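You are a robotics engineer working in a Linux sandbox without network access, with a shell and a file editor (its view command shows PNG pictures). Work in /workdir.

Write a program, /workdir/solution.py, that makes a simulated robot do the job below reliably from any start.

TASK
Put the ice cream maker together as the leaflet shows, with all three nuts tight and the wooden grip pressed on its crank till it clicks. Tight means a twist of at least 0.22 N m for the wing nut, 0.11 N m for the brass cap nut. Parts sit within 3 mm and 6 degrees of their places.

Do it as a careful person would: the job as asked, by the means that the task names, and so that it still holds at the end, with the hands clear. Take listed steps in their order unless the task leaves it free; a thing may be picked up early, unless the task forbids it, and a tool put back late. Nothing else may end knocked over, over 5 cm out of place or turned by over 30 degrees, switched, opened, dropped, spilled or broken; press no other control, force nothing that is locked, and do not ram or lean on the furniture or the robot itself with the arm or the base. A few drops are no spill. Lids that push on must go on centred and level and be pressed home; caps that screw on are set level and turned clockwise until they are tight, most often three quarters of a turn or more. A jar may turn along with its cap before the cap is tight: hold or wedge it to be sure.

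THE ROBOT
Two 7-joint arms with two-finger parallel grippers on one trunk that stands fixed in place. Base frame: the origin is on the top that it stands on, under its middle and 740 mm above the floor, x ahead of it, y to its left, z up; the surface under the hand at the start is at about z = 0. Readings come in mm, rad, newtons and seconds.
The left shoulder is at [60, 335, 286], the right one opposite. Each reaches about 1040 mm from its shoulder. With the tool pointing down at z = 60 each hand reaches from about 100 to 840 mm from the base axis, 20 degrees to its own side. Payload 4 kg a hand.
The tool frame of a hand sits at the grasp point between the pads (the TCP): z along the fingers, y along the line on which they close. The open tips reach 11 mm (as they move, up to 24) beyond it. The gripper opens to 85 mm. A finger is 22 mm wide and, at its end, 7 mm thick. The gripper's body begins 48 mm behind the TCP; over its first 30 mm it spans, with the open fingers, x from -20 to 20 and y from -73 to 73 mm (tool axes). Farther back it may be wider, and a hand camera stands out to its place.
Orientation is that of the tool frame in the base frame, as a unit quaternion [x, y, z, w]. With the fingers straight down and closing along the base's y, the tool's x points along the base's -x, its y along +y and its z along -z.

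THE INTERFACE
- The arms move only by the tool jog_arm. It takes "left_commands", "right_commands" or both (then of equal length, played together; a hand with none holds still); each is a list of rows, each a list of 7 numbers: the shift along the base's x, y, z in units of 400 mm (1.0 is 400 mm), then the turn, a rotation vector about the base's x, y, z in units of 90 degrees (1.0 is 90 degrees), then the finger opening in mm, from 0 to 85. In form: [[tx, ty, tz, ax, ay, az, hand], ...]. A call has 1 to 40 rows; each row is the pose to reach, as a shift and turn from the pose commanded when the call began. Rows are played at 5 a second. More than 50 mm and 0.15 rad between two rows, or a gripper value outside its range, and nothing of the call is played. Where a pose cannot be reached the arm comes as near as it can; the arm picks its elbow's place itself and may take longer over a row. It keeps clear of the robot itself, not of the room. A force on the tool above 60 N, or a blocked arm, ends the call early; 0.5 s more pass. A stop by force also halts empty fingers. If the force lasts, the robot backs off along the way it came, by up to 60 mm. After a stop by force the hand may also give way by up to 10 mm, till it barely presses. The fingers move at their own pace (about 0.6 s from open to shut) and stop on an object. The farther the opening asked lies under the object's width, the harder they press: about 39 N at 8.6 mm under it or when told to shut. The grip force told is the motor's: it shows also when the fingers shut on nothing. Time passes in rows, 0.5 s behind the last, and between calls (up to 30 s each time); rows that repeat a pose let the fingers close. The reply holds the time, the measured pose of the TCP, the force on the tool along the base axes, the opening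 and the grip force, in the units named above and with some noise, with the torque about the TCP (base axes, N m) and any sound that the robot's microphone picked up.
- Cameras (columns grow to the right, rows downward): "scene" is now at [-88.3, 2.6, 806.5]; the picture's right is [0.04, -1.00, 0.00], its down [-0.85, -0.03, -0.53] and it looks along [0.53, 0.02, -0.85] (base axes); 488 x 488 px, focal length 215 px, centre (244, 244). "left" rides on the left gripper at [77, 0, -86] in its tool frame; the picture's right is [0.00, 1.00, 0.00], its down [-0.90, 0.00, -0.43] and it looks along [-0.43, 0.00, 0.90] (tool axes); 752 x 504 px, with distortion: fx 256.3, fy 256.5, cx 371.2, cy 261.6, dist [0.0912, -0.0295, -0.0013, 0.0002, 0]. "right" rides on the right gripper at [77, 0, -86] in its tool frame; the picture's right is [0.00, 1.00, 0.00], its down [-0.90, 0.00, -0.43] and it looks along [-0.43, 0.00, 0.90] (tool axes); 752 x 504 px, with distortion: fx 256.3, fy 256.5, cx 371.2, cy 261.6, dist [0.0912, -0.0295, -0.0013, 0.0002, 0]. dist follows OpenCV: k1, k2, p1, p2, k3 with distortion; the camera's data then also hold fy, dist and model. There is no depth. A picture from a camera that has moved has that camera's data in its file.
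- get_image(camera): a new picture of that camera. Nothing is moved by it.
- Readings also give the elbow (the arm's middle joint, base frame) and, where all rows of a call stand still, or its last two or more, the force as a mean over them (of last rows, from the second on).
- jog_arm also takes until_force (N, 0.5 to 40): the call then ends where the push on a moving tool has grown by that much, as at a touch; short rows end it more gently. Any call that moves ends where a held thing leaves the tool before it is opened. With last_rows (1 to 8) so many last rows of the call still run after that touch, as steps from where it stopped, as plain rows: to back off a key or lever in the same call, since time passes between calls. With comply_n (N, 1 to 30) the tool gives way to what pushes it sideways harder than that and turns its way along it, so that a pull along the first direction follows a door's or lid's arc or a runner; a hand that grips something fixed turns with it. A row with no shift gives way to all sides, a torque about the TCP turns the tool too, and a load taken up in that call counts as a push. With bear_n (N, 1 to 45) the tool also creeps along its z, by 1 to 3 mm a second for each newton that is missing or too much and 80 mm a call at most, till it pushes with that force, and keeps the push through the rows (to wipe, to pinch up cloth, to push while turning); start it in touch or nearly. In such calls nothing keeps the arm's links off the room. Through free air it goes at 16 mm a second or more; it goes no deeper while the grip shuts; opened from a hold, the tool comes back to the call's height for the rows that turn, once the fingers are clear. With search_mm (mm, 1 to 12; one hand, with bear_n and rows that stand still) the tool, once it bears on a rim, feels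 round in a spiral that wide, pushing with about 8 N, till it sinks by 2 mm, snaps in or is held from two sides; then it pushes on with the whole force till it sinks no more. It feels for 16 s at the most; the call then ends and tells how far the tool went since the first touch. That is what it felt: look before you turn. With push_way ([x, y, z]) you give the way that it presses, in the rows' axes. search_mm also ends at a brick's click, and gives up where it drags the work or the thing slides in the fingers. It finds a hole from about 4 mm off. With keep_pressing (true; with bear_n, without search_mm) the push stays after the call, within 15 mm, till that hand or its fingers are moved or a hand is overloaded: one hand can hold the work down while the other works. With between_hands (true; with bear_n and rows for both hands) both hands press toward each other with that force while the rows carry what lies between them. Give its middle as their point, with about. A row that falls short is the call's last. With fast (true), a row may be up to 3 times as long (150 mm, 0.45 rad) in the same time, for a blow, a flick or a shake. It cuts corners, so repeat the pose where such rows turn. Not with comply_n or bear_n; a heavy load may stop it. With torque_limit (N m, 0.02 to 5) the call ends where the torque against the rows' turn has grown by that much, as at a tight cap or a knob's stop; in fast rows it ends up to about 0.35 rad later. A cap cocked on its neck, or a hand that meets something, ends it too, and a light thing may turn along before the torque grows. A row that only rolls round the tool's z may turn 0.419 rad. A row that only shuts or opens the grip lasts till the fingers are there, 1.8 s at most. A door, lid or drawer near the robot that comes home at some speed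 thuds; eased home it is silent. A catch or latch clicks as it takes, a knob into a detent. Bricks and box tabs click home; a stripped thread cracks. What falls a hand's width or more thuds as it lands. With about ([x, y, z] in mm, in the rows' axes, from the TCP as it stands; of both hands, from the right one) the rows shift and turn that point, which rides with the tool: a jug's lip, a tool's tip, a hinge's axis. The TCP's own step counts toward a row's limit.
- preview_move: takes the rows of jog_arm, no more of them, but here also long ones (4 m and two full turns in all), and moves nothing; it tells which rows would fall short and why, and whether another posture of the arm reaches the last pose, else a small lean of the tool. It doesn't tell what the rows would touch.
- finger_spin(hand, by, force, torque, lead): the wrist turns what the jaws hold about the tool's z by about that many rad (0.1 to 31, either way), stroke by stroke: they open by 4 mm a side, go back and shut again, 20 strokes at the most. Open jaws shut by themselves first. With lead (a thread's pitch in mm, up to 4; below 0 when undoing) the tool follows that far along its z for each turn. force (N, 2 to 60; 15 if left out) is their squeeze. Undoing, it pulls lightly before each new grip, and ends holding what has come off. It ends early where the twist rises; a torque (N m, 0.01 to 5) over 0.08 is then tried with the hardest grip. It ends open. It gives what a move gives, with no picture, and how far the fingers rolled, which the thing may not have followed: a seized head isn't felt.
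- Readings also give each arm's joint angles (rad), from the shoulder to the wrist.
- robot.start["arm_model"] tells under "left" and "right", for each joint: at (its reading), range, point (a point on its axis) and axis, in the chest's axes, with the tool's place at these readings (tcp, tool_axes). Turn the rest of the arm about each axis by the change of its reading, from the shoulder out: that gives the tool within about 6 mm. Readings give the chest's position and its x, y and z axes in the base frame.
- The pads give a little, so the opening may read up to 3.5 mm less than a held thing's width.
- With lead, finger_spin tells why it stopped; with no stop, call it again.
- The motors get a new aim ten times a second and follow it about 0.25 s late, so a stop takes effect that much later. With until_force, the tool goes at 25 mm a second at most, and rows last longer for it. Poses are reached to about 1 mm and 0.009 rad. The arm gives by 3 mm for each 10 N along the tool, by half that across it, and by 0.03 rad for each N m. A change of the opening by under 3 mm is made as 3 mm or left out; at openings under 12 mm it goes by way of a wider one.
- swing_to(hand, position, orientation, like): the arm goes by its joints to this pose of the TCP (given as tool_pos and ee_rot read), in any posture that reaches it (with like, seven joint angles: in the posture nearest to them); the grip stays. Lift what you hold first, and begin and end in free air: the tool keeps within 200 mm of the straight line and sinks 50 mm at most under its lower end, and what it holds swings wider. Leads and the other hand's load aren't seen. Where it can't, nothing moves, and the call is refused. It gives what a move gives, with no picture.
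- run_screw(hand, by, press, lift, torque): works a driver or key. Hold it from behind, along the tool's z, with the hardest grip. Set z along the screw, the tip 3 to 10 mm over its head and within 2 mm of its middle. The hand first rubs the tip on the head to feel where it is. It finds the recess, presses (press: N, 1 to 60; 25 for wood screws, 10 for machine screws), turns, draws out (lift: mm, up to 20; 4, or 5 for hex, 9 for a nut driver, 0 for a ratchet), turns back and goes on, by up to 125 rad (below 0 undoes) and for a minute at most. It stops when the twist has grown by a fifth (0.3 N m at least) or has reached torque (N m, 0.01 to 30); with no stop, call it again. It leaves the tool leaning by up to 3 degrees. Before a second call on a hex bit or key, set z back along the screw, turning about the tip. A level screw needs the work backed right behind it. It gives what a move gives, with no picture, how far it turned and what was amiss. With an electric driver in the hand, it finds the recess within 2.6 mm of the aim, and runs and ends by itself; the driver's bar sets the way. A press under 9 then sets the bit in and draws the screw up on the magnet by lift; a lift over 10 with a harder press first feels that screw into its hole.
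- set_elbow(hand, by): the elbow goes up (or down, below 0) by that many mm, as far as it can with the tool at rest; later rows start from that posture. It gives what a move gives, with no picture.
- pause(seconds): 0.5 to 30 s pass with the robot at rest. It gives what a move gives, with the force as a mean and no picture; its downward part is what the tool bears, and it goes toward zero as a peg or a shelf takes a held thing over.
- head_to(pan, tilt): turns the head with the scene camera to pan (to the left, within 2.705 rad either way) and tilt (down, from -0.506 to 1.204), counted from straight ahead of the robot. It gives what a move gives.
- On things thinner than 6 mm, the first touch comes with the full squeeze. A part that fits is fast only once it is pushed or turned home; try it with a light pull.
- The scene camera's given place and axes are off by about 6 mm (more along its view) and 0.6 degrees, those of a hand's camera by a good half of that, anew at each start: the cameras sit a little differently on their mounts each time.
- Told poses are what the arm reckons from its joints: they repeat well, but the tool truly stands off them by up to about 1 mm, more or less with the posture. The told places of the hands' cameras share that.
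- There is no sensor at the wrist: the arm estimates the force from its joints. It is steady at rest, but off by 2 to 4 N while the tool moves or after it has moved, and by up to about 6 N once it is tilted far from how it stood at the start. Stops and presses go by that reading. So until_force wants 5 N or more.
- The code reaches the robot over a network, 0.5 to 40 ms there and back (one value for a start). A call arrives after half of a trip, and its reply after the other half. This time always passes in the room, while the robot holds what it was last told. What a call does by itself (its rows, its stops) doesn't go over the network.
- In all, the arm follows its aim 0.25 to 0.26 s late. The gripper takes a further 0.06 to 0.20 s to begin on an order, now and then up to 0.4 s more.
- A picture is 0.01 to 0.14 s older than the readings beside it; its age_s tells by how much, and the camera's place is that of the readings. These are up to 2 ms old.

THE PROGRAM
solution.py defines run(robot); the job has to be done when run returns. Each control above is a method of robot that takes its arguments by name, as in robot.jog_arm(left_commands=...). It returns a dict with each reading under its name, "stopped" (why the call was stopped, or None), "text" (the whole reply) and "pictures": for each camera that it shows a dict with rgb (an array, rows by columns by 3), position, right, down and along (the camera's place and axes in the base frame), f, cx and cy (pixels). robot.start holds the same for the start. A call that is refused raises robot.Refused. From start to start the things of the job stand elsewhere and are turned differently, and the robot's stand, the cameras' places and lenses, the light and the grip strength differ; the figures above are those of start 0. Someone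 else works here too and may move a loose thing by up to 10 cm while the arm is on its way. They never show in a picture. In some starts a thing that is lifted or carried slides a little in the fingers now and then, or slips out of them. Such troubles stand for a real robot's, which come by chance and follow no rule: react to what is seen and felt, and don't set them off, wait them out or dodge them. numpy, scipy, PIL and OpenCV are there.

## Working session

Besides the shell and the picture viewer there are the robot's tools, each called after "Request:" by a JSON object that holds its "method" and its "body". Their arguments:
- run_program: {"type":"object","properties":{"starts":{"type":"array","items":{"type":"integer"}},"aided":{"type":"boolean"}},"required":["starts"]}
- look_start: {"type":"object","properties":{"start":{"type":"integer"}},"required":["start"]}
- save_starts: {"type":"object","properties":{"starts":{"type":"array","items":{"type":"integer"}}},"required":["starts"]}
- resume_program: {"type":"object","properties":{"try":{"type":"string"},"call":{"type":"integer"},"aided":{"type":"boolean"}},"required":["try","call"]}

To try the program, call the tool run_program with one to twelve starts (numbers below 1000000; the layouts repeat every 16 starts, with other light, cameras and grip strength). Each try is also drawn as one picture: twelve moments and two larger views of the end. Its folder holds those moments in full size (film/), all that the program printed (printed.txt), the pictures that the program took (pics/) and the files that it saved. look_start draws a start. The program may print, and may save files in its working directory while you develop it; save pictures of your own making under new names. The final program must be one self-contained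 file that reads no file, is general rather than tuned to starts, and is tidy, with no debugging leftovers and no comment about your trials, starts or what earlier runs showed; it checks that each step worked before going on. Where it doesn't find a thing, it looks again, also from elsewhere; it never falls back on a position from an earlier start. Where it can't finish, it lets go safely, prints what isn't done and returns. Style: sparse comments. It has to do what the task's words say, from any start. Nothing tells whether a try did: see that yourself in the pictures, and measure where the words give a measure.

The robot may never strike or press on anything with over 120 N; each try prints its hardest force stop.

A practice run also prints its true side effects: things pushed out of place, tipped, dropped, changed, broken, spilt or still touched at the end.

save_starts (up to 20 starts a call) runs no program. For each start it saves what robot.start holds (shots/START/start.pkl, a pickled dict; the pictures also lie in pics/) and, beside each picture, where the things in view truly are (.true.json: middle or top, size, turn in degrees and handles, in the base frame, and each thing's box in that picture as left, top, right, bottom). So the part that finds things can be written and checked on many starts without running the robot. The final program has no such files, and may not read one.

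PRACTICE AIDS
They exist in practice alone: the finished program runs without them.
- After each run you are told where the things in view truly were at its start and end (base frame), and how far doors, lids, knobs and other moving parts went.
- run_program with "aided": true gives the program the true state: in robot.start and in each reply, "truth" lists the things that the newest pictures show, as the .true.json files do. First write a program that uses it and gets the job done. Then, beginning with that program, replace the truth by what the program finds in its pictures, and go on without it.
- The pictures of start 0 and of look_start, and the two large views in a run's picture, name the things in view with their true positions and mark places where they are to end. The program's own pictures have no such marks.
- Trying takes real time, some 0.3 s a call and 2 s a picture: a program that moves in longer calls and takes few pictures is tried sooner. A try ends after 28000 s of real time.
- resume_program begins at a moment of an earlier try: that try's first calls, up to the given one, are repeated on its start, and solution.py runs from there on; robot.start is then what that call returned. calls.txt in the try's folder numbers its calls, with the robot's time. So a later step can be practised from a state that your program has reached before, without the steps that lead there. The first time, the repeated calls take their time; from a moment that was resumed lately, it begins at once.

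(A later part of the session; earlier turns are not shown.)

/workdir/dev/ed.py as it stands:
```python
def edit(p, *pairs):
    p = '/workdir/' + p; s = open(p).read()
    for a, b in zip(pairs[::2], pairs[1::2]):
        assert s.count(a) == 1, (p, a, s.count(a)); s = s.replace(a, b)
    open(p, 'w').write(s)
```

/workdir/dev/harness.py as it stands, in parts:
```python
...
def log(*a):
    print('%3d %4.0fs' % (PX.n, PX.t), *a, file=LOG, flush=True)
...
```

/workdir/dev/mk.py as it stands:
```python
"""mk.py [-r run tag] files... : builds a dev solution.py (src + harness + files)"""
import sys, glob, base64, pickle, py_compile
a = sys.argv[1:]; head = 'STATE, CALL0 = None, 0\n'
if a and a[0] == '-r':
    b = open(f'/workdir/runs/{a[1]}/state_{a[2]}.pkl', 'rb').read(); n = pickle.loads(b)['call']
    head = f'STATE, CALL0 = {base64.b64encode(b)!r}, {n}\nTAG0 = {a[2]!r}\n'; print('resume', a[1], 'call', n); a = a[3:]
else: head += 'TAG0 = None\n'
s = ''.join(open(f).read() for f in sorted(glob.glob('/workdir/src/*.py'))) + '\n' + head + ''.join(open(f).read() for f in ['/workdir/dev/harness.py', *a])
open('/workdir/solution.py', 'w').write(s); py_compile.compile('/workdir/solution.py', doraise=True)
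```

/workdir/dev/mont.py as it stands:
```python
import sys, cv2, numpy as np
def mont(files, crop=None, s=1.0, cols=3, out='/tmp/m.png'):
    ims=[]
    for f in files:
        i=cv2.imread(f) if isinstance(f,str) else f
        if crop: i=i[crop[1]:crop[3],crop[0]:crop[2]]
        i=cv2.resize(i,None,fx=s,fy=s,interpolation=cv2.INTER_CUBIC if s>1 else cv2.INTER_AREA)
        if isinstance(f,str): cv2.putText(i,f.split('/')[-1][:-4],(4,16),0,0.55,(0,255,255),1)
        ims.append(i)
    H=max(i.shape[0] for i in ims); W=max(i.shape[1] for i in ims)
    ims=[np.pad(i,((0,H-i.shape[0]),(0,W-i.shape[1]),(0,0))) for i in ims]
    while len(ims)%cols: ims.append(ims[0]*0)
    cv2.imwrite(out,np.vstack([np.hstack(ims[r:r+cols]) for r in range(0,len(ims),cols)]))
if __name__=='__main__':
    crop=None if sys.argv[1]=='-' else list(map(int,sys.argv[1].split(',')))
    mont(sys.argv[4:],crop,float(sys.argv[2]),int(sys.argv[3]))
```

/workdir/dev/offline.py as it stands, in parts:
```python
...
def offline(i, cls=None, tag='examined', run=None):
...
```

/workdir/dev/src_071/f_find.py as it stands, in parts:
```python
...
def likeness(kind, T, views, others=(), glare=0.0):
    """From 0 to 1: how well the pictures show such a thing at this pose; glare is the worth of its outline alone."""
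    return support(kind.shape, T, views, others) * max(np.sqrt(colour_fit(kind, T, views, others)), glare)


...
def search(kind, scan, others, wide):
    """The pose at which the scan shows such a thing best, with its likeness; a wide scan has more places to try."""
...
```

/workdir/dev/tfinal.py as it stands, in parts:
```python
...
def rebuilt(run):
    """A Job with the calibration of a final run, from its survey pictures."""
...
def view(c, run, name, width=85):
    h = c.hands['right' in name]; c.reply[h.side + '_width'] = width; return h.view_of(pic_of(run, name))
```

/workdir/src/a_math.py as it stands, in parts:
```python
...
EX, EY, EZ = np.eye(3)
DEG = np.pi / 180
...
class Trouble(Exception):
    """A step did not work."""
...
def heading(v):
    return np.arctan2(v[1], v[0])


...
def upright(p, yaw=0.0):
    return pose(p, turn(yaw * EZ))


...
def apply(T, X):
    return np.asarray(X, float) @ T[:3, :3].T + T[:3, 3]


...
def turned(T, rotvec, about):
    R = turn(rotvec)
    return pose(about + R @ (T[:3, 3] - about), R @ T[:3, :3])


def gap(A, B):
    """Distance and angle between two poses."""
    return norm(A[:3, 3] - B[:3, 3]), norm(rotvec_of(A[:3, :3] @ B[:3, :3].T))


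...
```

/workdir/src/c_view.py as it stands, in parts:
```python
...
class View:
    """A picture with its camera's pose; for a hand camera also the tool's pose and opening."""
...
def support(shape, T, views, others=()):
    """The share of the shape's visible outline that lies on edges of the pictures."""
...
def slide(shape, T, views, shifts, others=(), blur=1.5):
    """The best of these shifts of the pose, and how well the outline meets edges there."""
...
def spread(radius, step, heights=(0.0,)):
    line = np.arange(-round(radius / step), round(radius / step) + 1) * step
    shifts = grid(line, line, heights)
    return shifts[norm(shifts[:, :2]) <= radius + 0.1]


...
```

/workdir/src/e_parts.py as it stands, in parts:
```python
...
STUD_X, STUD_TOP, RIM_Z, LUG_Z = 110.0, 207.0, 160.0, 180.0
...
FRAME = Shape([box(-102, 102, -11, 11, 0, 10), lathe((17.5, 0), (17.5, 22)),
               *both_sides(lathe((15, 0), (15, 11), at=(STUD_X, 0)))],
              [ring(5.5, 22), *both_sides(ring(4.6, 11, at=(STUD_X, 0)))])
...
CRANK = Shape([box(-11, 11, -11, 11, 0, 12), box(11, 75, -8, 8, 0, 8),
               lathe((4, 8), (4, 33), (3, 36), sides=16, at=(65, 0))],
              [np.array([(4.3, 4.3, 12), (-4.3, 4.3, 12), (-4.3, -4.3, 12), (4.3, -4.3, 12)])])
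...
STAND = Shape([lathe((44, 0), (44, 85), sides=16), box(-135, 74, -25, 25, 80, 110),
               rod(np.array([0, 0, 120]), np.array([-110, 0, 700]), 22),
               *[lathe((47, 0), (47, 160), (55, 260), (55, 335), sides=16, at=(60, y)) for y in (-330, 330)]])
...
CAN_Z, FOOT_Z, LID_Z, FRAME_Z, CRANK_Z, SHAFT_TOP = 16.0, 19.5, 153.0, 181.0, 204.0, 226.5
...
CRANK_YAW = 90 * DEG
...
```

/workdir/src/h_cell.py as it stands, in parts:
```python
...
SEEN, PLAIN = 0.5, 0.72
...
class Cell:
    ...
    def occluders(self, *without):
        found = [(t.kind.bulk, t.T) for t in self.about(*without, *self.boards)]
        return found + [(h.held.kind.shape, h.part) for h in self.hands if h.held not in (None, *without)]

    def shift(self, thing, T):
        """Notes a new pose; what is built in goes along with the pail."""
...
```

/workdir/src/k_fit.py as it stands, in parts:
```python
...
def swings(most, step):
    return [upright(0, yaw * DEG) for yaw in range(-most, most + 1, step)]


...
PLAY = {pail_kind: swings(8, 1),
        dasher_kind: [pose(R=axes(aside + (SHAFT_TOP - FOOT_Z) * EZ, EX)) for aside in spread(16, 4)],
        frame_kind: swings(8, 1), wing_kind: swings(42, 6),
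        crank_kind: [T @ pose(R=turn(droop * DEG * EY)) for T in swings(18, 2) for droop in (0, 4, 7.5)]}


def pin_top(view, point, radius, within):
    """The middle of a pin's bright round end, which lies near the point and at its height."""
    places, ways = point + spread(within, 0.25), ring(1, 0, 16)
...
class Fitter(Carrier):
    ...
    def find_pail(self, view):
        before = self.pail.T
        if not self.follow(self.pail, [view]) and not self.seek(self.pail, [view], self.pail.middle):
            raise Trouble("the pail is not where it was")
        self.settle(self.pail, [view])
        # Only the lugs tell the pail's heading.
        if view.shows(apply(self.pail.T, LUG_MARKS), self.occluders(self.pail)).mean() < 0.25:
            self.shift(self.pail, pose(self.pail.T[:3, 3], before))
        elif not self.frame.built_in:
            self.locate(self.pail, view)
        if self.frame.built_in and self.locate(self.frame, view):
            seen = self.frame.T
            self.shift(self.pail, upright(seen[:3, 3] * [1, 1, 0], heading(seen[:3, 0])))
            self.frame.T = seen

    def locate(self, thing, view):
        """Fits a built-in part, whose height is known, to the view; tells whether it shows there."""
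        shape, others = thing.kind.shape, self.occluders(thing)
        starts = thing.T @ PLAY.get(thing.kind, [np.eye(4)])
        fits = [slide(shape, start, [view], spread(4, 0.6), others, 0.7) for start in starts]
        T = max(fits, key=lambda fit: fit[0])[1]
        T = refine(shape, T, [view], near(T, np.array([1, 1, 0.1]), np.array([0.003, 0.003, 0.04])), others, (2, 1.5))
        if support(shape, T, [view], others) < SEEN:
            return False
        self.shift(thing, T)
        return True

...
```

```bash
cd /workdir && cat src/g_hand.py && cat dev/tfinal.py dev/offline.py dev/job.py
```

```text
# ---------------------------------------------------------------- moving a hand

STAND_OFF = 65.0
LEAFLET_SKIN = cKDTree(surface(LEAFLET.solids, 15))


def back(T, distance):
    return shifted(T, -distance * T[:3, 2])


def up(T, height):
    return shifted(T, height * EZ)


def along_line(A, B, step, turn_step=0.14):
    """Poses from just after A up to B."""
    shift, rotvec = B[:3, 3] - A[:3, 3], rotvec_of(B @ inverse(A))
    n = int(max(norm(shift) / step, norm(rotvec) / turn_step)) + 1
    return [moved_by(A, np.r_[shift, rotvec] * k / n) for k in range(1, n + 1)]


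def carried(balls, tools):
    """The balls at each of these poses, as places and radii."""
    tools = np.reshape(tools, (-1, 4, 4))
    X = balls[:, :3] @ tools[:, :3, :3].transpose(0, 2, 1) + tools[:, None, :3, 3]
    return X, np.tile(balls[:, 3], (len(tools), 1))


class Hand:
    """One arm with its gripper and camera."""

    def __init__(self, cell, side):
        self.cell, self.side = cell, side
        start = cell.reply
        self.arm = Arm(start["arm_model"][side], start["chest position"])
        self.told_mount = inverse(self.tool) @ told_camera(start["pictures"][side])
        self.mount, self.tint = self.told_mount, USUAL_TINT
        self.opening = self.release_opening = 85.0
        self.held, self.hold, self.pinch, self.sure = None, None, None, True
        self.outward = 1 if side == "left" else -1
        self.home = self.arm.postures(tool_down([300, 470 * self.outward, 420], 0.5 * self.outward))[0][0]

    def reading(self, name):
        return np.array(self.cell.reply[f"{self.side}_{name}"], float)

    @property
    def tool(self):
        return pose(self.reading("tool_pos"), Rotation.from_quat(self.reading("ee_rot")).as_matrix())

    @property
    def q(self):
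        return self.reading("joint angles")

    @property
    def roll_room(self):
        """How far the wrist can still turn clockwise."""
        return self.arm.high[6] - self.q[6] * self.arm.sign[6]

    @property
    def width(self):
        return float(self.reading("width"))

    @property
    def part(self):
        return self.tool @ self.hold

    @property
    def other(self):
        return self.cell.hands[self.side == "left"]

    def view_of(self, picture):
        tool = told_camera(picture) @ inverse(self.told_mount)
        robot = [(STAND, np.eye(4)), self.other.as_obstacle(), (Shape(self.as_obstacle()[0].solids[:2]), np.eye(4))]
        return View(picture, tool @ self.mount, tool, self.width, robot, self.tint)

    def calibrate(self, views):
        """Finds the camera's true place and hue from views with open fingers, and corrects these."""
        self.mount = finger_mount(views)
        self.tint = table_tint(views)
        return [View(v.picture, v.tool @ self.mount, v.tool, 85, v.robot, self.tint) for v in views]

    def view_from(self, T):
        """What the camera would cover with the tool at this pose."""
        return View(self.cell.robot.start["pictures"][self.side], T @ self.mount, T, self.width)

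    def look(self):
        self.rows([(0 * EZ, 0 * EZ, self.opening)])
        return self.view_of(self.cell.robot.get_image(camera=self.side)["pictures"][self.side])

    # what is in the way

    def as_obstacle(self):
        tool, points = self.tool, self.arm.links(self.q[None])[0]
        rods = [rod(a, b, 47) for a, b in zip(np.r_[[self.arm.shoulder], points[1:3]], points[1:])]
        hand = [apply(tool, s) for s in gripper_shape(round(self.width)).solids + WRIST]
        return Shape(rods + hand), np.eye(4)

    def links_clear(self, q, obstacles, margin=40):
        points = self.arm.links(np.reshape(q, (-1, 7)))
        X = points[:, :-1] + np.linspace(0, 1, 7)[:, None, None, None] * np.diff(points, axis=1)
        return is_clear(X, np.full(X.shape[:-1], 48 + margin / 2), obstacles) and self.leaflet_gap(q) > margin / 2

    def leaflet_gap(self, q):
        """How far the upper arm keeps off the leaflet, which stands close to a shoulder."""
        if self.cell.leaflet.T is None:
            return np.inf
        X = apply(inverse(self.cell.leaflet.T), self.arm.hubs(np.reshape(q, (-1, 7))))
        return LEAFLET_SKIN.query(X, distance_upper_bound=150)[0].min() - 52

    def own_balls(self):
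        balls = hand_balls(2 * round(min(self.width, 84) / 2))
        return balls if self.held is None else np.r_[balls, self.held.kind.balls_at(self.hold)]

    def swing_clear(self, start, goal, obstacles, margin):
        levers = np.array([700, 700, 500, 500, 300, 300, 150])
        q = np.linspace(start, goal, int(norm((goal - start) * levers) / 30) + 2)
        tools = self.arm.forward(q)[0]
        if self.held is not None and margin > 30 and not self.over_table(tools):
            return False
        X, radius = carried(self.own_balls(), tools)
        return self.links_clear(q, obstacles, margin) and is_clear(X, radius + margin, obstacles)

    def over_table(self, tools):
        """Whether the held part keeps away from the table's edge at these poses, or at least gets no nearer."""
        middles = (np.r_[[self.tool], tools] @ self.hold)[:, :3] @ np.r_[self.held.kind.shape.middle, 1]
        depths = depth_within(self.cell.table, middles)
        return depths.min() > min(depths[0] - 10, 60)

    def line_clear(self, A, B, obstacles, margin=0.0):
        """The margin is taken up over the first stretch of the way."""
        way = along_line(A, B, 10)
        X, radius = carried(self.own_balls(), way)
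        return is_clear(X, radius + np.minimum(np.arange(len(way)) * 2.5, margin)[:, None], obstacles)

    def exits(self, q, obstacles, margin, line_margin):
        """Postures in free air to which a straight move leads from q, the nearest first."""
        tool = self.arm.tool_at(q)
        for height in (0, 50, 110, 170, 220, 270):
            for aside in (0 * EZ, *ring(0.4 * height, 0, 8), *ring(height, 0, 8)) if height else (0 * EZ,):
                end = self.arm.towards(q, shifted(tool, height * EZ + aside), 60.0) if height else q
                if self.swing_clear(end, end, obstacles, margin):
                    if self.line_clear(tool, self.arm.tool_at(end), obstacles, line_margin):
                        yield end
                        break

    def route(self, start, goal):
        """The lowest postures to swing through, from one straight out of the start to one straight before the goal."""
        def heights(pair):
            return sorted((round(self.arm.tool_at(q)[2, 3]) for q in pair), reverse=True)

        obstacles = [*self.cell.obstacles(), self.other.as_obstacle()]
        for margin, line_margin in ((40, 10), (30, 10), (20, 0), (20, -5), (10, -5)):
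            first, last = (list(self.exits(q, obstacles, margin, line_margin)) for q in (start, goal))
            for pair in sorted(itertools.product(first, last), key=heights):
                if self.swing_clear(*pair, obstacles, margin):
                    return pair
            for via in self.detours(first[-1], last[-1]) if first and last else ():
                if self.swing_clear(via, via, obstacles, margin):
                    halves = [next((q for q in found if self.swing_clear(q, via, obstacles, margin)), None)
                              for found in (first, last)]
                    if all(q is not None for q in halves):
                        return halves[0], via, halves[1]
        raise Trouble(f"no free way for the {self.side} arm")

    def detours(self, start, goal):
        """Postures to pass through: the parked one, then ones ever farther from the direct way."""
        chance = np.random.default_rng(0)
        q = start + (goal - start) * chance.random((400, 7)) + chance.normal(0, 0.4, (400, 7))
        q = q[(self.arm.room(q).min(1) > 0.1) & (q[:, 3] > 0.3) & (self.arm.links(q)[:, 1:, 2].min(1) > 300)]
        return [self.home, *q[np.argsort(norm(q - start) + norm(q - goal))[:80]]]

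    def posture_for(self, T, obstacles, onward=(), margin=40):
        """A posture at the pose from which each run of poses in onward can be followed.

        Gives the postures at the pose and at the ends of the runs, or None.
        """
        options, cost = self.arm.postures(T)
        cost = cost + 0.1 * norm((options - self.q)[:, :6])
        for q in options[np.argsort(cost)[:5]]:
            found = [q]
            for run in onward:
                found.append(q)
                for U in run:
                    found[-1] = None if found[-1] is None else self.arm.follow(found[-1], U)
                if found[-1] is None:
                    break
            else:
                if self.links_clear(found, obstacles, margin):
                    return found
        return None

    def glides(self, q, corners, obstacles):
        """Whether the arm gets from q through these poses in straight moves, well within its joints' ranges."""
        passed = [q]
        for corner in corners:
            for T in along_line(self.arm.tool_at(passed[-1]), corner, 40, 0.2):
                passed.append(self.arm.follow(passed[-1], T))
                if passed[-1] is None or abs(passed[-1][5]) < 0.3 or self.arm.room(passed[-1]).min() < 0.15:
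                    return False
        return self.links_clear(passed, obstacles)

    # calls to the robot

    def note(self, reply):
        self.cell.reply = reply
        self.cell.sounds += str(reply.get("heard", ""))
        return reply["stopped"]

    def rows(self, steps, **options):
        """Plays steps of (shift, rotation vector, opening), counted from where the tool is."""
        rows = [[*map(float, np.r_[shift / 400, rotvec / (np.pi / 2), opening])] for shift, rotvec, opening in steps]
        self.opening = rows[-1][6]
        return self.note(self.cell.robot.jog_arm(**{f"{self.side}_commands": rows}, **options))

    def line(self, T, step=40.0, rest=1, **options):
        """Goes straight to the pose; gives the reason if the robot stopped early."""
        return self.trace(along_line(self.tool, T, max(step, gap(self.tool, T)[0] / 36)), rest, **options)

    def trace(self, poses, rest=1, **options):
        A = self.tool
        steps = [(U[:3, 3] - A[:3, 3], rotvec_of(U @ inverse(A)), self.opening) for U in poses]
        return self.rows(steps + steps[-1:] * rest, **options)

    def move(self, T, step=40.0, within=3.0):
        """Goes straight to the pose and makes sure that it got there."""
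        for _ in range(3):
            stopped = self.line(T, step)
            far, angle = gap(self.tool, T)
            if stopped or far + 100 * angle < within:
                break
        if stopped or far + 100 * angle > 5 + 2 * within:
            raise Trouble(f"the {self.side} hand did not get there ({stopped or 'out of reach'})")

    def glide(self, T):
        """A long straight move, in legs; given up if the elbow sinks to the leaflet and cannot be raised."""
        for U in along_line(self.tool, T, 90, 0.4):
            self.move(U, step=20, within=6)
            if self.leaflet_gap(self.q) < 45:
                with contextlib.suppress(self.cell.robot.Refused):
                    self.note(self.cell.robot.set_elbow(hand=self.side, by=120))
                if self.leaflet_gap(self.q) < 20:
                    return False
        return True

    def ease(self, T, step=5.0):
        """Goes straight to a pose close to other things, and stops at a touch."""
        if self.line(T, step, until_force=10):
            raise Trouble(f"the {self.side} hand met something")

    def jaws(self, opening):
        if self.held is not None and opening > 0:
            raise Trouble(f"the {self.side} hand still holds the {self.held.kind.name}")
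        if opening != self.opening:
            self.rows([(0 * EZ, 0 * EZ, np.clip(opening, 0, 85))] * 3)

    def withdraw(self, opening):
        self.jaws(opening)
        self.line(back(self.tool, STAND_OFF), step=15)

    def roll(self, angle):
        """Turns clockwise about the tool's own axis."""
        count = int(abs(angle) / 0.35) + 1
        shares = np.r_[1:count + 1, count] / count
        self.rows([(0 * EZ, share * angle * self.tool[:3, 2], self.opening) for share in shares])

    def press(self, force):
        return self.rows([(0 * EZ, 0 * EZ, self.opening)] * 8, bear_n=force, push_way=[0, 0, -1])

    def spin(self, **options):
        """Screws clockwise; gives how far the fingers rolled and whether the twist stopped them."""
        stopped = self.note(self.cell.robot.finger_spin(hand=self.side, **options))
        self.opening = self.width
        if stopped and "twist" not in stopped and "too hard" not in stopped:
            raise Trouble(f"the {self.side} hand could not turn on ({stopped})")
        return abs(self.cell.reply["fingers rolled"]), bool(stopped)

    def swing(self, q, splits=4):
        """Goes by the joints, in legs short enough to keep close to a straight line."""
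        tools = self.arm.forward(np.linspace(self.q, q, 9))[0]
        places = tools[:, :3, 3]
        straight = (norm(places - np.linspace(places[0], places[-1], 9)).max() < 130
                    and places[:, 2].min() > places[[0, -1], 2].min() - 25)
        if straight:
            try:
                stopped = self.note(self.cell.robot.swing_to(
                    hand=self.side, position=places[-1].tolist(), like=q.tolist(),
                    orientation=Rotation.from_matrix(tools[-1, :3, :3]).as_quat().tolist()))
            except self.cell.robot.Refused:
                stopped = "nothing moved"
            if not stopped:
                return
            if "nothing moved" not in stopped:
                raise Trouble(f"the {self.side} arm did not get there ({stopped})")
        if splits == 0:
            return self.move(tools[-1], within=12)
        self.swing((self.q + q) / 2, splits - 1)
        self.swing(q, splits - 1)

    def travel(self, q):
        """Goes to the posture: a short way in a straight line, else out into free air, by the joints, and in."""
        obstacles, goal = [*self.cell.obstacles(), self.other.as_obstacle()], self.arm.tool_at(q)
        if norm(q - self.q) < 0.6 and self.line_clear(self.tool, goal, obstacles, 10):
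            return self.move(goal, within=6)
        path = self.route(self.q, q)
        if norm(path[0] - self.q) > 0.01:
            self.move(self.arm.tool_at(path[0]), within=12)
        for posture in path[1:]:
            self.swing(posture)
        if norm(path[-1] - q) > 0.01:
            self.move(goal, within=6)

    def reach(self, T):
        """Travels to the pose if a posture reaches it."""
        obstacles = [*self.cell.obstacles(), self.other.as_obstacle()]
        found = self.posture_for(T, obstacles)
        if found is None or not is_clear(*carried(self.own_balls(), T), obstacles):
            return False
        self.travel(found[0])
        return True

    def park(self):
        if np.abs(self.q - self.home).max() > 0.2:
            self.travel(self.home)


def is_clear(X, radius, obstacles, margin=0.0):
    """Whether the balls keep off the table and off the obstacles, each a shape with its pose."""
    X, radius = X.reshape(-1, 3), radius.ravel()
    if len(X) == 0 or np.any(X[:, 2] < radius):
        return len(X) == 0
    low, high = X.min(0) - radius.max() - margin, X.max(0) + radius.max() + margin
    for shape, T in obstacles:
        corners = apply(T, shape.points)
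        if np.all((corners.min(0) < high) & (corners.max(0) > low)):
            if shape.meets(apply(inverse(T), X), radius + margin):
                return False
    return True
exec(open('/workdir/dev/offline.py').read())
def pic_of(run, name):
    f = f'/workdir/runs/{run}/pics/{name}.png'; p = json.load(open(f[:-3] + 'json')); p['rgb'] = cv2.imread(f)[..., ::-1].copy(); return p
def rebuilt(run):
    """A Job with the calibration of a final run, from its survey pictures."""
    n = int(run.split('start')[1]); c = offline(n, Job)
    files = sorted(glob.glob(f'/workdir/runs/{run}/pics/*.png'), key=lambda f: int(f.split('/')[-1].split('_')[0]))
    for h in c.hands:
        own = []
        for f in files:
            if 'scene' in f and not f.split('/')[-1].startswith('000'): break
            if h.side in f and not f.split('/')[-1].startswith('000'): own.append(h.view_of(pic_of(run, f.split('/')[-1][:-4])))
        h.calibrate(own)
    return c
def view(c, run, name, width=85):
    h = c.hands['right' in name]; c.reply[h.side + '_width'] = width; return h.view_of(pic_of(run, name))
exec(open('/workdir/dev/lib.py').read())
TRUE = {'pail': 'ice cream pail', 'can': 'cream can', 'dasher': 'dasher', 'lid': 'can lid', 'frame': 'cross frame', 'crank': 'crank arm', 'cap nut': 'brass cap nut', 'grip': 'crank grip', 'wing nut': 'wing nut', 'board': 'ice cream parts board', 'leaflet': 'ice cream maker leaflet'}
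class Fake:
    class Refused(Exception): pass
def rundir(i): return glob.glob(f'/workdir/runs/01[45]_start{16 + i % 16}')[0]
def offline(i, cls=None, tag='examined', run=None):
    state = pickle.load(open((run or rundir(i)) + f'/state_{tag}.pkl', 'rb'))
    r = Fake(); r.start = {**pickle.load(open(f'/workdir/shots/{16 + i % 16}/start.pkl', 'rb')), **state['start']}
    job = (cls or Cell)(r); job.table, job.calibrated = state['table'], True
    for t, x in zip(job.things, state['things']): t.T, t.built_in = x
    for h, x in zip(job.hands, state['hands']):
        h.told_mount, h.mount, h.tint = x[:3]; T = h.arm.forward(h.home[None])[0][0]
        job.reply.update({h.side + '_tool_pos': T[:3, 3], h.side + '_ee_rot': Rotation.from_matrix(T[:3, :3]).as_quat(), h.side + '_joint angles': h.home})
    return job
def run_views(c, run, upto=None):
    """views of the survey, from the run's pictures"""
    out = []; scene = None
    for f in sorted(glob.glob(run + '/pics/*.png')):
        side = f[:-4].split('_')[-1]
        if f.split('/')[-1].startswith('000'): continue
        p = json.load(open(f[:-3] + 'json')); p['rgb'] = cv2.imread(f)[..., ::-1].copy()
        if side == 'scene':
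            scene = View(p, told_camera(p), robot=[(STAND, np.eye(4))] + [h.as_obstacle() for h in c.hands]); scene.tint = table_tint([scene]); break
        out.append(c.hands[side == 'right'].view_of(p))
    return out, scene
def vload(run, name):
    z = pickle.load(open(glob.glob(f'/workdir/runs/{run}/{name}*.pkl')[0], 'rb'))
    return View(z[0], z[1], z[2], z[5], [(STAND, np.eye(4))], z[3]), z[4]

def _located(r, c, t, v, *a):
    if t.T is not None: snap(v, [(t.kind.shape, t.T)], 'loc_' + t.kind.name); return fmt(t.T) + ' sup %.2f like %.2f' % (support(t.kind.shape, t.T, [v], c.occluders(t)), likeness(t.kind, t.T, [v], c.occluders(t)))
watch(Fitter, 'locate', _located)
watch(Fitter, 'find_pail', lambda r, c, v: (snap(v, [(PAIL, c.pail.T)], 'pail'), fmt(c.pail.T))[1])
watch(globals(), 'pin_top', lambda r, v, p, radius, w: (snap(v, [(Shape([lathe((radius + 1.5, -0.1), (radius + 1.5, 0))]), pose(r))], 'pin'), '%s from %s eye %s' % (r, r - p, v.eye - r))[1])
watch(globals(), 'shaft_end', lambda r, v, m, o: (snap(v, [(Shape([lathe((3.6, -0.1), (3.6, 0))]), pose(r))], 'shaft'), '%s' % (r - m))[1])
watch(Fitter, 'feed', lambda r, c, h, *a: 'held at ' + fmt(h.part))
watch(Job, 'free')
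watch(Fitter, 'bracing', lambda r, c: '%s %s' % (r[0].side, r[1] / DEG))
_route = Hand.route
def route(h, a, b):
    t = time.process_time(); r = _route(h, a, b); t = time.process_time() - t
    if h.held is not None or t > 2 or len(r) > 2: log('ROUTE', h.side, h.held and h.held.kind.name, [round(h.arm.tool_at(q)[2, 3]) for q in (a, *r, b)], '%.1fs' % t)
    return r
Hand.route = route
watch(Carrier, 'bring', lambda r, c, h, *a: 'LOW q %s' % h.q)
def truths(*names):
    if 'truth' in PX.start:
        log('   TRUTH', [(t['name'].split()[-1], *t['centre'], t.get('yaw'), t.get('tilt')) for t in PX.get_image(camera='scene')['truth'] if t['centre'][2] > 60 and 'leaflet' not in t['name'] and 'toaster' not in t['name']])
def yaws(tag):
    if 'truth' in PX.start:
        seen = {t['name'].split()[-2]+t['name'].split()[-1] if ' ' in t['name'] else t['name']: (t['yaw'], t['tilt']) for cam in ('scene', 'left', 'right') for t in PX.get_image(camera=cam)['truth'] if t['name'] in ('dasher', 'crank arm', 'brass cap nut', 'cross frame')}
        log('   YAWS', tag, seen)
watch(Fitter, "screw", lambda r, c, h, n, **k: yaws('screwed') if n is c.cap else '')
watch(Fitter, 'locate_crank', lambda r, c, v: yaws('before'))
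def run(robot):
    c = make(Job, robot); first = 0 if TAG0 is None else 1 + int(TAG0[1:]) if TAG0[0] == 's' and TAG0[1:].isdigit() else 1
    if TAG0 in ('survey', 'examined') and c.pail.T[1, 1] < 0: c.pail.T = c.pail.T @ upright(0, np.pi)
    PX.job = c; steps = c.steps(); manage = c.manage
    def managed(name, step):
        k = [s[0] for s in steps].index(name); log('=====', k, name)
        def logged():
            try: step()
            except Trouble as e: log('!!!!! TROUBLE', e); raise
            except Exception: log('!!!!! CRASH', traceback.format_exc()[-900:]); raise
        r = manage(name, logged); truths(); k == 8 and yaws('after'); save_state(c, 's%d' % k)
        return r
    c.manage = managed; c.steps = lambda: steps[first:globals().get('LAST', 10) + 1]
    try: c.assemble()
    except Exception: log(traceback.format_exc()[-900:]); print(traceback.format_exc()[-300:])
    import resource; log('END cpu %.0f mem %.0f' % (time.process_time(), resource.getrusage(resource.RUSAGE_SELF).ru_maxrss / 1024))
```

```bash
cd /workdir && grep -n "def snap" -A14 dev/lib.py dev/mk.py dev/*.py | head -40; cat > /tmp/st.py <<'E'
import glob,re,numpy as np,collections
d=collections.defaultdict(list)
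for f in sorted(glob.glob('/workdir/runs/0[567]*_start*/log.txt')):
    for l in open(f):
        m=re.search(r'locate (\w[\w ]*?)\b.*sup ([\d.]+) like ([-\d.]+)',l)
        if m: d[m.group(1)].append((float(m.group(2)),float(m.group(3)),f.split('/')[-2]))
for k,v in d.items():
    a=np.array([x[:2] for x in v]); print(k,len(a),np.percentile(a[:,0],[0,1,5,25,50]).round(2),np.percentile(a[:,1],[0,1,5,25,50]).round(2))
E
python3 /tmp/st.py; grep -h "locate" runs/073_start276/log.txt | tail -n 12 | cut -c1-170
```

```text
dev/harness.py:51:def snap(view, items, name):
dev/harness.py-52-    c = view.project(apply(items[0][1], items[0][0].middle)); half = int(np.clip(view.f[0] * norm(items[0][0].points - items[0][0].middle).max() / norm(apply(items[0][1], items[0][0].middle) - view.eye) * 1.3 + 25, 60, 300)); s = 260 / half
dev/harness.py-53-    M = np.array([[s, 0, 260 - s * c[0]], [0, s, 260 - s * c[1]]]); im = cv2.warpAffine(view.rgb[..., ::-1], M, (520, 520), flags=cv2.INTER_CUBIC)
dev/harness.py-54-    for k, (shape, T) in enumerate(items):
dev/harness.py-55-        for u in view.contour(shape, T, step=max(1, 7 / s))[1] @ M[:, :2].T + M[:, 2]:
dev/harness.py-56-            cv2.circle(im, tuple((u * 16).astype(int).tolist()), 16, [(255, 255, 0), (255, 0, 255), (0, 255, 255)][k % 3], -1, cv2.LINE_AA, 4)
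dev/harness.py-57-    cv2.imwrite('v%03d_%s.jpg' % (PX.n, name.replace(' ', '')), im)
dev/harness.py-58-    pickle.dump((view.picture, view.camera, view.tool, view.tint, [T for _, T in items], getattr(view, 'width', 85)), open('v%03d_%s.pkl' % (PX.n, name.replace(' ', '')), 'wb'))
dev/harness.py-59-TRUE = {'pail': 'ice cream pail', 'can': 'cream can', 'dasher': 'dasher', 'lid': 'can lid', 'frame': 'cross frame', 'crank': 'crank arm', 'cap nut': 'brass cap nut', 'grip': 'crank grip', 'wing nut': 'wing nut'}
dev/harness.py-60-def truth(name, cam='scene'):
dev/harness.py-61-    if 'truth' in PX.start:
dev/harness.py-62-        log('   TRUTH', name, [(t['centre'], t['yaw'], t['tilt'], t['foot_top_z']) for t in PX.get_image(camera=cam)['truth'] if t['name'] == TRUE[name]])
dev/harness.py-63-def save_state(job, tag):
dev/harness.py-64-    state = dict(things=[(t.T, t.built_in) for t in job.things], table=job.table, hands=[(h.told_mount, h.mount, h.tint, h.opening, None if h.held is None else job.things.index(h.held), h.hold, getattr(h, 'pinch', None) and tuple(h.pinch)) for h in job.hands], start={k: START[k] for k in ('arm_model', 'chest position', 'pictures')}, call=PX.n)
dev/harness.py-65-    state['start']['pictures'] = {k: {a: b for a, b in v.items() if a != 'rgb'} for k, v in state['start']['pictures'].items()}
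can 191 [0.   0.   0.   0.87 0.95] [0.   0.   0.   0.74 0.83]
dasher 96 [0.67 0.67 0.71 0.75 0.78] [0.33 0.34 0.37 0.53 0.64]
lid 125 [0.73 0.77 0.81 0.87 0.9 ] [0.48 0.53 0.67 0.82 0.87]
frame 632 [0.77 0.8  0.82 0.87 0.89] [0.63 0.74 0.78 0.84 0.86]
wing 349 [0.51 0.56 0.63 0.79 0.82] [0.11 0.43 0.52 0.76 0.8 ]
crank 170 [0.63 0.65 0.68 0.76 0.85] [0.39 0.4  0.5  0.64 0.78]
cap 179 [0.84 0.85 0.86 0.88 0.89] [0.62 0.63 0.64 0.68 0.72]
grip 452 [0.79 0.81 0.82 0.84 0.86] [0.45 0.52 0.6  0.71 0.76]
pail 242 [0.79 0.81 0.87 0.91 0.93] [0.61 0.65 0.73 0.78 0.83]
704 1872s locate grip -> True [ 312.3 -147.2  212. ] z[-0.  0.  1.] yaw -45.7 sup 0.87 like 0.78 
706 1873s locate frame -> True [265.1 -98.9 181.7] z[-0.004  0.001  1.   ] yaw 45.4 sup 0.91 like 0.87 
706 1873s locate grip -> True [ 312.3 -147.2  212. ] z[-0. -0.  1.] yaw -45.8 sup 0.86 like 0.77 
715 1891s locate grip -> True [ 244.  -163.9  212. ] z[0. 0. 1.] yaw -108.3 sup 0.86 like 0.79 
717 1891s locate frame -> True [265.3 -99.8 181.7] z[-0.004  0.001  1.   ] yaw 45.4 sup 0.90 like 0.75 
717 1891s locate grip -> True [ 244.1 -163.9  212. ] z[0. 0. 1.] yaw -108.3 sup 0.86 like 0.79 
728 1925s locate grip -> True [ 198.6 -111.6  212. ] z[-0.  0.  1.] yaw -171.2 sup 0.80 like 0.71 
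730 1926s locate frame -> True [ 265.2 -100.2  181.7] z[-0.004  0.001  1.   ] yaw 45.4 sup 0.86 like 0.78 
730 1926s locate grip -> True [ 198.6 -111.7  212. ] z[-0.  0.  1.] yaw -171.2 sup 0.82 like 0.73 
739 1940s locate grip -> True [216.8 -52.9 212. ] z[ 0. -0.  1.] yaw 135.3 sup 0.82 like 0.77 
741 1941s locate frame -> True [ 264.6 -100.5  181.9] z[-0.005  0.002  1.   ] yaw 45.6 sup 0.85 like 0.84 
741 1941s locate grip -> True [216.9 -53.  212. ] z[-0.  0.  1.] yaw 135.5 sup 0.82 like 0.77 
```

```bash
cd /workdir && cat src/b_shape.py | sed -n 45,138p; grep -n "FRAME = \|PAIL = \|CRANK = \|LID = \|THREADS" -A5 src/e_parts.py | head -70; grep -n "def likeness" -A22 src/f_find.py
```

```text
    def meets(self, X, radius):
        """Whether any of the balls about these points touches the shape."""
        def within(low, high):
            k = np.all((X + radius[:, None] > low) & (X - radius[:, None] < high), 1)
            return X[k], radius[k]

        X, radius = within(*self.bounds[0])
        for planes, bounds in zip(self.planes, self.bounds[1:]) if len(X) else ():
            Y, r = within(*bounds)
            if np.any((Y @ planes[:, :3].T + planes[:, 3]).max(1) < r):
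                return True
        return False

    def hides(self, X, eye, shrink=0.3):
        """Which of the points lie behind or within a solid, seen from eye."""
        hidden = np.zeros(len(X), bool)
        sight = unit(X - eye)
        for planes, (low, high) in zip(self.planes, self.bounds[1:]):
            to_middle = (low + high) / 2 - eye
            if not np.any(to_middle @ to_middle - (sight @ to_middle) ** 2 < norm(high - low) ** 2 / 4):
                continue
            here = X @ planes[:, :3].T + planes[:, 3] + shrink
            slope = (planes[:, :3] @ eye + planes[:, 3] + shrink) - here
            t = -here / np.where(np.abs(slope) < 1e-9, 1e-9, slope)
            enter = np.where(slope < 0, t, 0).max(1)
            leave = np.where(slope >= 0, t, 1).min(1)
            hidden |= np.maximum(enter, 0) < np.minimum(leave, 1)
        return hidden

    def outline(self, eye, step):
        """Points about step apart on the edges that show from eye, and their directions."""
        sight = unit(eye - (self.a + self.b) / 2)
        f1, f2 = np.sum(sight * self.n1, 1), np.sum(sight * self.n2, 1)
        shown = np.flatnonzero((f1 * f2 < 0) | self.sharp & (np.maximum(f1, f2) > 0.1))
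        along = self.b[shown] - self.a[shown]
        length = norm(np.cross(along, sight[shown]))
        ends = np.cumsum(length)
        if len(ends) == 0 or ends[-1] < step:
            return np.zeros((0, 3)), np.zeros((0, 3))
        s = np.arange(step / 2, ends[-1], step)
        k = np.searchsorted(ends, s)
        X = self.b[shown][k] - along[k] * ((ends[k] - s) / length[k])[:, None]
        free = ~self.hides(X, eye)
        return X[free], unit(along[k][free])


def surface(solids, spacing):
    """Points about spacing apart all over the solids' faces."""
    found = list(solids)
    for solid in solids:
        for corners in solid[ConvexHull(solid).simplices]:
            n = int(norm(corners - np.roll(corners, 1, 0)).max() / spacing * 1.5) + 1
            share = grid(*[np.linspace(0, 1, n + 1)] * 2)
            found.append(corners[0] + share[share.sum(1) < 1.001] @ (corners[1:] - corners[0]))
    found = np.concatenate(found)
    return found[np.unique(np.round(found / spacing), axis=0, return_index=True)[1]]


def rod(a, b, radius):
    along = pose(a, axes(b - a, [0.3, 0.5, 0.8]))
    return apply(along, lathe((radius, -radius), (radius, norm(b - a) + radius), sides=8))


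def tip_reach(width):
    """How far the finger tips stand out beyond the TCP at this opening."""
    return np.sqrt(57.15 ** 2 - (width / 2 - 4.9) ** 2) - 32.2


@functools.cache
def gripper_shape(width):
    y, z = width / 2, tip_reach(width)
    half = [box(-11, 11, y, y + 7.5, z - 38, z),
            box(-8, 8, y + 6, y + 14, z - 46, z - 14),
            np.r_[box(-19, 19, y, y + 13, z - 52, z - 39), box(-19, 19, 6, 20, -84, -74)],
            np.r_[box(-14, 14, y + 10, y + 32, z - 58, z - 43), box(-14, 14, 20, 30 + y, -92, -80)]]
    return Shape(half + [s * [1, -1, 1] for s in half]
                 + [box(-11, 11, -16, 16, -90, -48), box(-30, 30, -40, 40, -100, -58)])


WRIST = [box(60, 100, -15, 15, -124, -81), box(30, 70, -10, 10, -125, -100), box(-57, -30, -17, 17, -128, -90),
         box(0, 85, -45, 45, -170, -140), lathe((38, -75), (45, -170), sides=12)]


@functools.cache
def hand_balls(width):
    """Balls (x, y, z, radius) that cover the hand at this opening, with a margin."""
    solids = gripper_shape(width).solids
    groups = ((solids[0:8:4], 5, 0.8), (solids[1:8:4], 7, 2.5), (solids[2:4] + solids[6:] + WRIST, 16, 7))
    balls = []
    for group, spacing, radius in groups:
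        X = np.concatenate([surface(group, spacing), *group])
        balls.append(np.c_[X, np.full(len(X), radius)])
    return np.concatenate(balls)
16:PAIL = Shape([lathe((84, 0), (100, RIM_Z), sides=48),
17-              *both_sides(box(94, 124, -16, 16, 166, LUG_Z),
18-                          lathe((4, LUG_Z), (4, STUD_TOP), sides=16, at=(STUD_X, 0)))],
19-             [ring(88, RIM_Z, 48)])
20-CAN = Shape([lathe((50, 0), (50, 145), sides=48)], [ring(47.8, 145, 48)])
21-DASHER = Shape([lathe((1.5, 0), (3.5, 3), (3.5, 10), sides=12), lathe((5, 10), (5, 184.5), sides=16),
--
27:LID = Shape([lathe((47.3, 0), (47.3, 8), sides=48), lathe((53, 8), (53, 11), sides=48), lathe((14.5, 11), (14.5, 26))],
28-            [ring(5.5, 26)])
29:FRAME = Shape([box(-102, 102, -11, 11, 0, 10), lathe((17.5, 0), (17.5, 22)),
30-               *both_sides(lathe((15, 0), (15, 11), at=(STUD_X, 0)))],
31-              [ring(5.5, 22), *both_sides(ring(4.6, 11, at=(STUD_X, 0)))])
32-WING_NUT = Shape([lathe((8.5, 0), (8.5, 15), sides=24),
33-                  *both_sides(plate([(8, 2.5), (10.5, 2.8), (19.4, 16.3), (18, 24), (11.2, 23), (8, 15.5)], 1.7))],
34-                 [ring(4, 15, 16)], [ring(4, 0, 16)])
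35:CRANK = Shape([box(-11, 11, -11, 11, 0, 12), box(11, 75, -8, 8, 0, 8),
36-               lathe((4, 8), (4, 33), (3, 36), sides=16, at=(65, 0))],
37-              [np.array([(4.3, 4.3, 12), (-4.3, 4.3, 12), (-4.3, -4.3, 12), (4.3, -4.3, 12)])])
38-CAP_NUT = Shape([lathe((11.85, 0), (11.85, 14), (11.5, 16.2), (6.3, 19.1), (0.1, 20.5))],
39-                [ring(11.5, 16.2)], [ring(3.6, 0, 16)])
40-GRIP = Shape([lathe((10, 0), (10, 30)),
--
253:THREADS = {wing_kind: Thread(200.6, 193.0, 1.25, 30, 0.4), cap_kind: Thread(222.0, 216.0, 1.0, 15, 0.2)}
254-SEATS = {
255-    can_kind: Seat(all_ways(CAN_Z * EZ), 205, from_above(20)),
256-    dasher_kind: Seat(all_ways(FOOT_Z * EZ, 4, CRANK_YAW), 200,
257-                      from_above(65, lambda grasp, pinch: grasp[2, 0] < 0.01)),
258-    lid_kind: Seat(all_ways(LID_Z * EZ), 95, from_above(10)),
--
260:    wing_kind: Seat(np.concatenate([all_ways([x, 0, THREADS[wing_kind].start]) for x in (STUD_X, -STUD_X)]), 35,
261-                    from_above(1, lambda grasp, pinch: pinch.way[1] == 1)),
262-    crank_kind: Seat(all_ways(CRANK_Z * EZ, 1, CRANK_YAW), 45, from_above(1, lambda grasp, pinch: pinch.point[0] == 0)),
263:    cap_kind: Seat(all_ways(THREADS[cap_kind].start * EZ), 35, from_above(1)),
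264-    grip_kind: Seat(all_ways([0, PIN_X, CRANK_Z + PIN_FOOT]), 50,
265-                    from_above(1, lambda grasp, pinch: pinch.point[2] > 30)),
266-}
79:def likeness(kind, T, views, others=(), glare=0.0):
80-    """From 0 to 1: how well the pictures show such a thing at this pose; glare is the worth of its outline alone."""
81-    return support(kind.shape, T, views, others) * max(np.sqrt(colour_fit(kind, T, views, others)), glare)
82-
83-
84-def best_views(kind, T, views, others=(), count=3):
85-    X = apply(T, kind.skin[::len(kind.skin) // 20])
86-    worth = np.array([v.shows(X, others).mean() / norm(X.mean(0) - v.eye) for v in views])
87-    return [views[k] for k in np.argsort(-worth)[:count] if worth[k] > 0.35 * worth.max()]
88-
89-
90-def lying_near(kind, T):
91-    """A prior for a thing that rests about at this pose."""
92-    if kind.floor == 0:
93-        return near(T, np.array([30, 30, 0.3]), np.array([0.002, 0.002, 0.3]))
94-    return near(T, np.array([15, 15, 5.0]), np.array([0.12, 0.12, 0.3]))
95-
96-
97-def fitted(kind, T, views, others=(), glare=0.0):
98-    T = refine(kind.shape, T, views, lying_near(kind, T), others)
99-    for shape, U in others if kind.radius < 35 else ():
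100-        X = apply(inverse(U) @ T, np.r_[kind.skin, [kind.shape.solids[0].mean(0)]])
101-        if shape.meets(X, np.full(len(X), -3.0)):
```

```bash
cd /workdir && cp -r src dev/src_074 && cat dev/lib.py | head -20; cat > /tmp/t1.py <<'E'
exec(open('/workdir/dev/tfinal.py').read())
run='074_start2011'
c=rebuilt(run)
P=upright([305,-168.7,0],-53.3*DEG)
for t in c.things: t.T,t.built_in=None,False
c.pail.T=P
for t,z in ((c.can,CAN_Z),(c.lid,LID_Z),(c.frame,LUG_Z)): t.T,t.built_in=P@upright(z*EZ,0),True
v=view(c,run,'624_right',42)
c.find_pail(v); print(fmt(c.pail.T), support(FRAME,c.frame.T,[v],c.occluders(c.frame)))
W=upright([316,-167,0],-47*DEG)
for name,w in (('610_right',22),('624_right',42)):
    v=view(c,run,name,w)
    c.shift(c.pail,W); ok=c.locate(c.frame,v); print(name,'frame',ok,fmt(c.frame.T),support(FRAME,c.frame.T,[v],c.occluders(c.frame)),likeness(frame_kind,c.frame.T,[v],c.occluders(c.frame)))
    c.frame.T=c.pail.T@upright(LUG_Z*EZ,0)
for yaw in (CRANK_YAW,CRANK_YAW+np.pi):
    c.crank.T,c.crank.built_in=W@upright(CRANK_Z*EZ,yaw),True
    ok=c.locate(c.crank,v); print('crank',ok,fmt(c.crank.T),support(CRANK,c.crank.T,[v],c.occluders(c.crank)),likeness(crank_kind,c.crank.T,[v],c.occluders(c.crank)))
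E
python3 /tmp/t1.py
```

```text
import glob, pickle, json, sys, os, time
for _f in sorted(glob.glob(os.environ.get('SRC', '/workdir/src') + '/*.py')):
    exec(compile(open(_f).read(), _f, 'exec'))
sys.path.insert(0, '/workdir/dev')
from mont import mont
np.set_printoptions(precision=2, suppress=True, linewidth=200)

def draw(view, items, crop=None, s=3, others=(), half=None, raw=False):
    if crop is None and half:
        c = view.project(apply(items[0][1], (items[0][0].points.max(0)+items[0][0].points.min(0))/2)); crop = [int(c[0]-half), int(c[1]-half), int(c[0]+half), int(c[1]+half)]
    if crop is None: crop = [0, 0, *view.size]
    M = np.array([[s, 0, -s*crop[0]+(s-1)/2], [0, s, -s*crop[1]+(s-1)/2]], float)
    im = cv2.warpAffine(view.rgb[..., ::-1], M, (int(s*(crop[2]-crop[0])), int(s*(crop[3]-crop[1]))), flags=cv2.INTER_CUBIC)
    if raw: return im
    for k, (shape, T) in enumerate(items):
        X, uv, n = view.contour(shape, T, others, step=max(1.0, 5/s))
        for u in uv @ M[:, :2].T + M[:, 2]:
            cv2.circle(im, tuple((u*16).astype(int).tolist()), 14, [(255,255,0),(255,0,255),(0,255,255),(0,0,255)][k%4], -1, cv2.LINE_AA, 4)
    return im
Traceback (most recent call last):
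  File "/tmp/t1.py", line 9, in <module>
    c.find_pail(v); print(fmt(c.pail.T), support(FRAME,c.frame.T,[v],c.occluders(c.frame)))
                          ^^^
NameError: name 'fmt' is not defined
```

```bash
cd /workdir && echo "
def fmt(T): return '%s yaw %.1f' % (T[:3, 3].round(1), heading(T[:3, 0]) / DEG)" >> dev/lib.py && python3 /tmp/t1.py
```

```text
[ 303.8 -169.4    0. ] yaw -53.3 0.8605636738956349
610_right frame False [ 316.  -167.   180.2] yaw -47.0 0.3346190669558692 0.23337455227726142
624_right frame True [ 315.4 -166.2  180. ] yaw -43.0 0.5081681909016029 0.38429761193179396
crank True [ 319.7 -166.6  204. ] yaw 35.1 0.5301366781369251 0.3476660128820615
crank False [ 316. -167.  204.] yaw -137.0 0.28531344022879185 0.09269317862502317
```

```bash
cd /workdir && python3 - <<'E'
exec(open('dev/ed.py').read())
edit('src/k_fit.py',
'''        if self.frame.built_in and self.locate(self.frame, view):
            seen = self.frame.T
            self.shift(self.pail, upright(seen[:3, 3] * [1, 1, 0], heading(seen[:3, 0])))
            self.frame.T = seen

    def locate(self, thing, view):
        """Fits a built-in part, whose height is known, to the view; tells whether it shows there."""
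        shape, others = thing.kind.shape, self.occluders(thing)
        starts = thing.T @ PLAY.get(thing.kind, [np.eye(4)])
''','''        if self.frame.built_in:
            self.follow_frame(view)

    def follow_frame(self, view):
        """Takes the pail's pose from the frame on it; tightening a wing nut can swing both round that stud."""
        if not self.locate(self.frame, view):
            others = self.occluders(self.frame)
            fits = [slide(FRAME, start, [view], spread(30, 1.5), others) for start in self.frame.T @ swings(24, 1)]
            if not self.locate(self.frame, view, max(fits, key=lambda fit: fit[0])[1]):
                raise Trouble("the frame is not to be made out on the pail")
        seen = self.frame.T
        self.shift(self.pail, upright(seen[:3, 3] * [1, 1, 0], heading(seen[:3, 0])))
        self.frame.T = seen

    def locate(self, thing, view, guess=None):
        """Fits a built-in part, whose height is known, to the view; tells whether it shows there."""
        shape, others = thing.kind.shape, self.occluders(thing)
        starts = (thing.T if guess is None else guess) @ PLAY.get(thing.kind, [np.eye(4)])
''',
'''        if support(shape, T, [view], others) < SEEN:
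            return False
''','''        if support(shape, T, [view], others) < LEAST_SUPPORT.get(thing.kind, SEEN):
            return False
''',
'''for droop in (0, 4, 7.5)]}

''','''for droop in (0, 4, 7.5)]}
# Long straight edges meet some edge of a picture almost anywhere, so these parts have to fit better than others.
LEAST_SUPPORT = {frame_kind: 0.7, crank_kind: 0.58}

''')
E
cat > dev/tpivot.py <<'E'
exec(open('/workdir/dev/offline.py').read())
import re
part=int(sys.argv[1]) if len(sys.argv)>1 else 0
rng=np.random.default_rng(part)
runs=[r for r in sorted(glob.glob('/workdir/runs/0[67]*_start*')) if os.path.exists(r+'/state_s4.pkl')]
items=[]
for r in runs:
    call=pickle.load(open(r+'/state_s4.pkl','rb'))['call']
    fs=[f for f in sorted(glob.glob(r+'/v*_pail.pkl')) if int(re.search(r'v(\d+)_',f).group(1))>call]
    items+=[(r,f) for f in fs[:5]]
rng0=np.random.default_rng(5); rng0.shuffle(items)
N=int(os.environ.get('N',60)); bad=0
for r,f in items[:N][part::2]:
    c=offline(int(r.split('start')[1]),Job,'s4',r)
    z=pickle.load(open(f,'rb')); v=View(z[0],z[1],z[2],z[5],[(STAND,np.eye(4))],z[3]); P=z[4][0]
    for t in c.things:
        if not t.built_in and t not in (c.pail,c.leaflet): t.T=None
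    c.shift(c.pail,P); c.frame.T=c.pail.T@upright(LUG_Z*EZ,0)
    a=rng.uniform(2,20)*rng.choice([-1,1]); s=rng.choice([-1,1])
    c.shift(c.pail,turned(P,a*DEG*EZ,apply(P,[s*STUD_X,0,0])))
    t=time.process_time()
    try: c.find_pail(v); err=''
    except Trouble as e: err=str(e)
    far,ang=gap(c.pail.T,P)
    if err or far>1.5 or ang>0.6*DEG or os.environ.get('V'): bad+=1; print(f[14:],'a %.1f'%a,'far %.1f ang %.1f'%(far,ang/DEG),err,'%.1fs'%(time.process_time()-t),'sup %.2f'%support(FRAME,c.frame.T,[v],c.occluders(c.frame)),flush=True)
print('bad',bad,'of',len(items[:N][part::2]))
E
cat dev/both.sh; time N=80 sh dev/both.sh dev/tpivot.py
```

```text
cd /workdir; export OMP_NUM_THREADS=1 OPENBLAS_NUM_THREADS=1; (python3 $1 16 17 18 19 20 21 22 23 > /tmp/a.txt 2>&1 & python3 $1 24 25 26 27 28 29 30 31 > /tmp/b.txt 2>&1; wait); cat /tmp/a.txt /tmp/b.txt
065_start256/v778_pail.pkl a -19.3 far 4.4 ang 0.1  0.6s sup 0.77
063_start228/v536_pail.pkl a 9.1 far 0.6 ang 71.6 the frame is not to be made out on the pail 1.6s sup 0.34
061_start212/v1132_pail.pkl a 19.2 far 1.5 ang 0.1  0.7s sup 0.84
066_start282/v860_pail.pkl a 14.6 far 1.3 ang 75.0 the frame is not to be made out on the pail 1.4s sup 0.42
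bad 4 of 32
065_start256/v778_pail.pkl a -17.7 far 4.5 ang 0.1  0.6s sup 0.76
063_start228/v536_pail.pkl a 14.8 far 0.6 ang 71.6 the frame is not to be made out on the pail 1.6s sup 0.34
061_start212/v1132_pail.pkl a -19.0 far 1.5 ang 0.1  0.7s sup 0.84
066_start282/v860_pail.pkl a -7.8 far 1.3 ang 75.0 the frame is not to be made out on the pail 1.4s sup 0.42
063_start235/v282_pail.pkl a -4.6 far 1.4 ang 1.0  0.3s sup 0.79
bad 5 of 28
real	0m23.558s
user	0m42.259s
sys	0m0.790s
```

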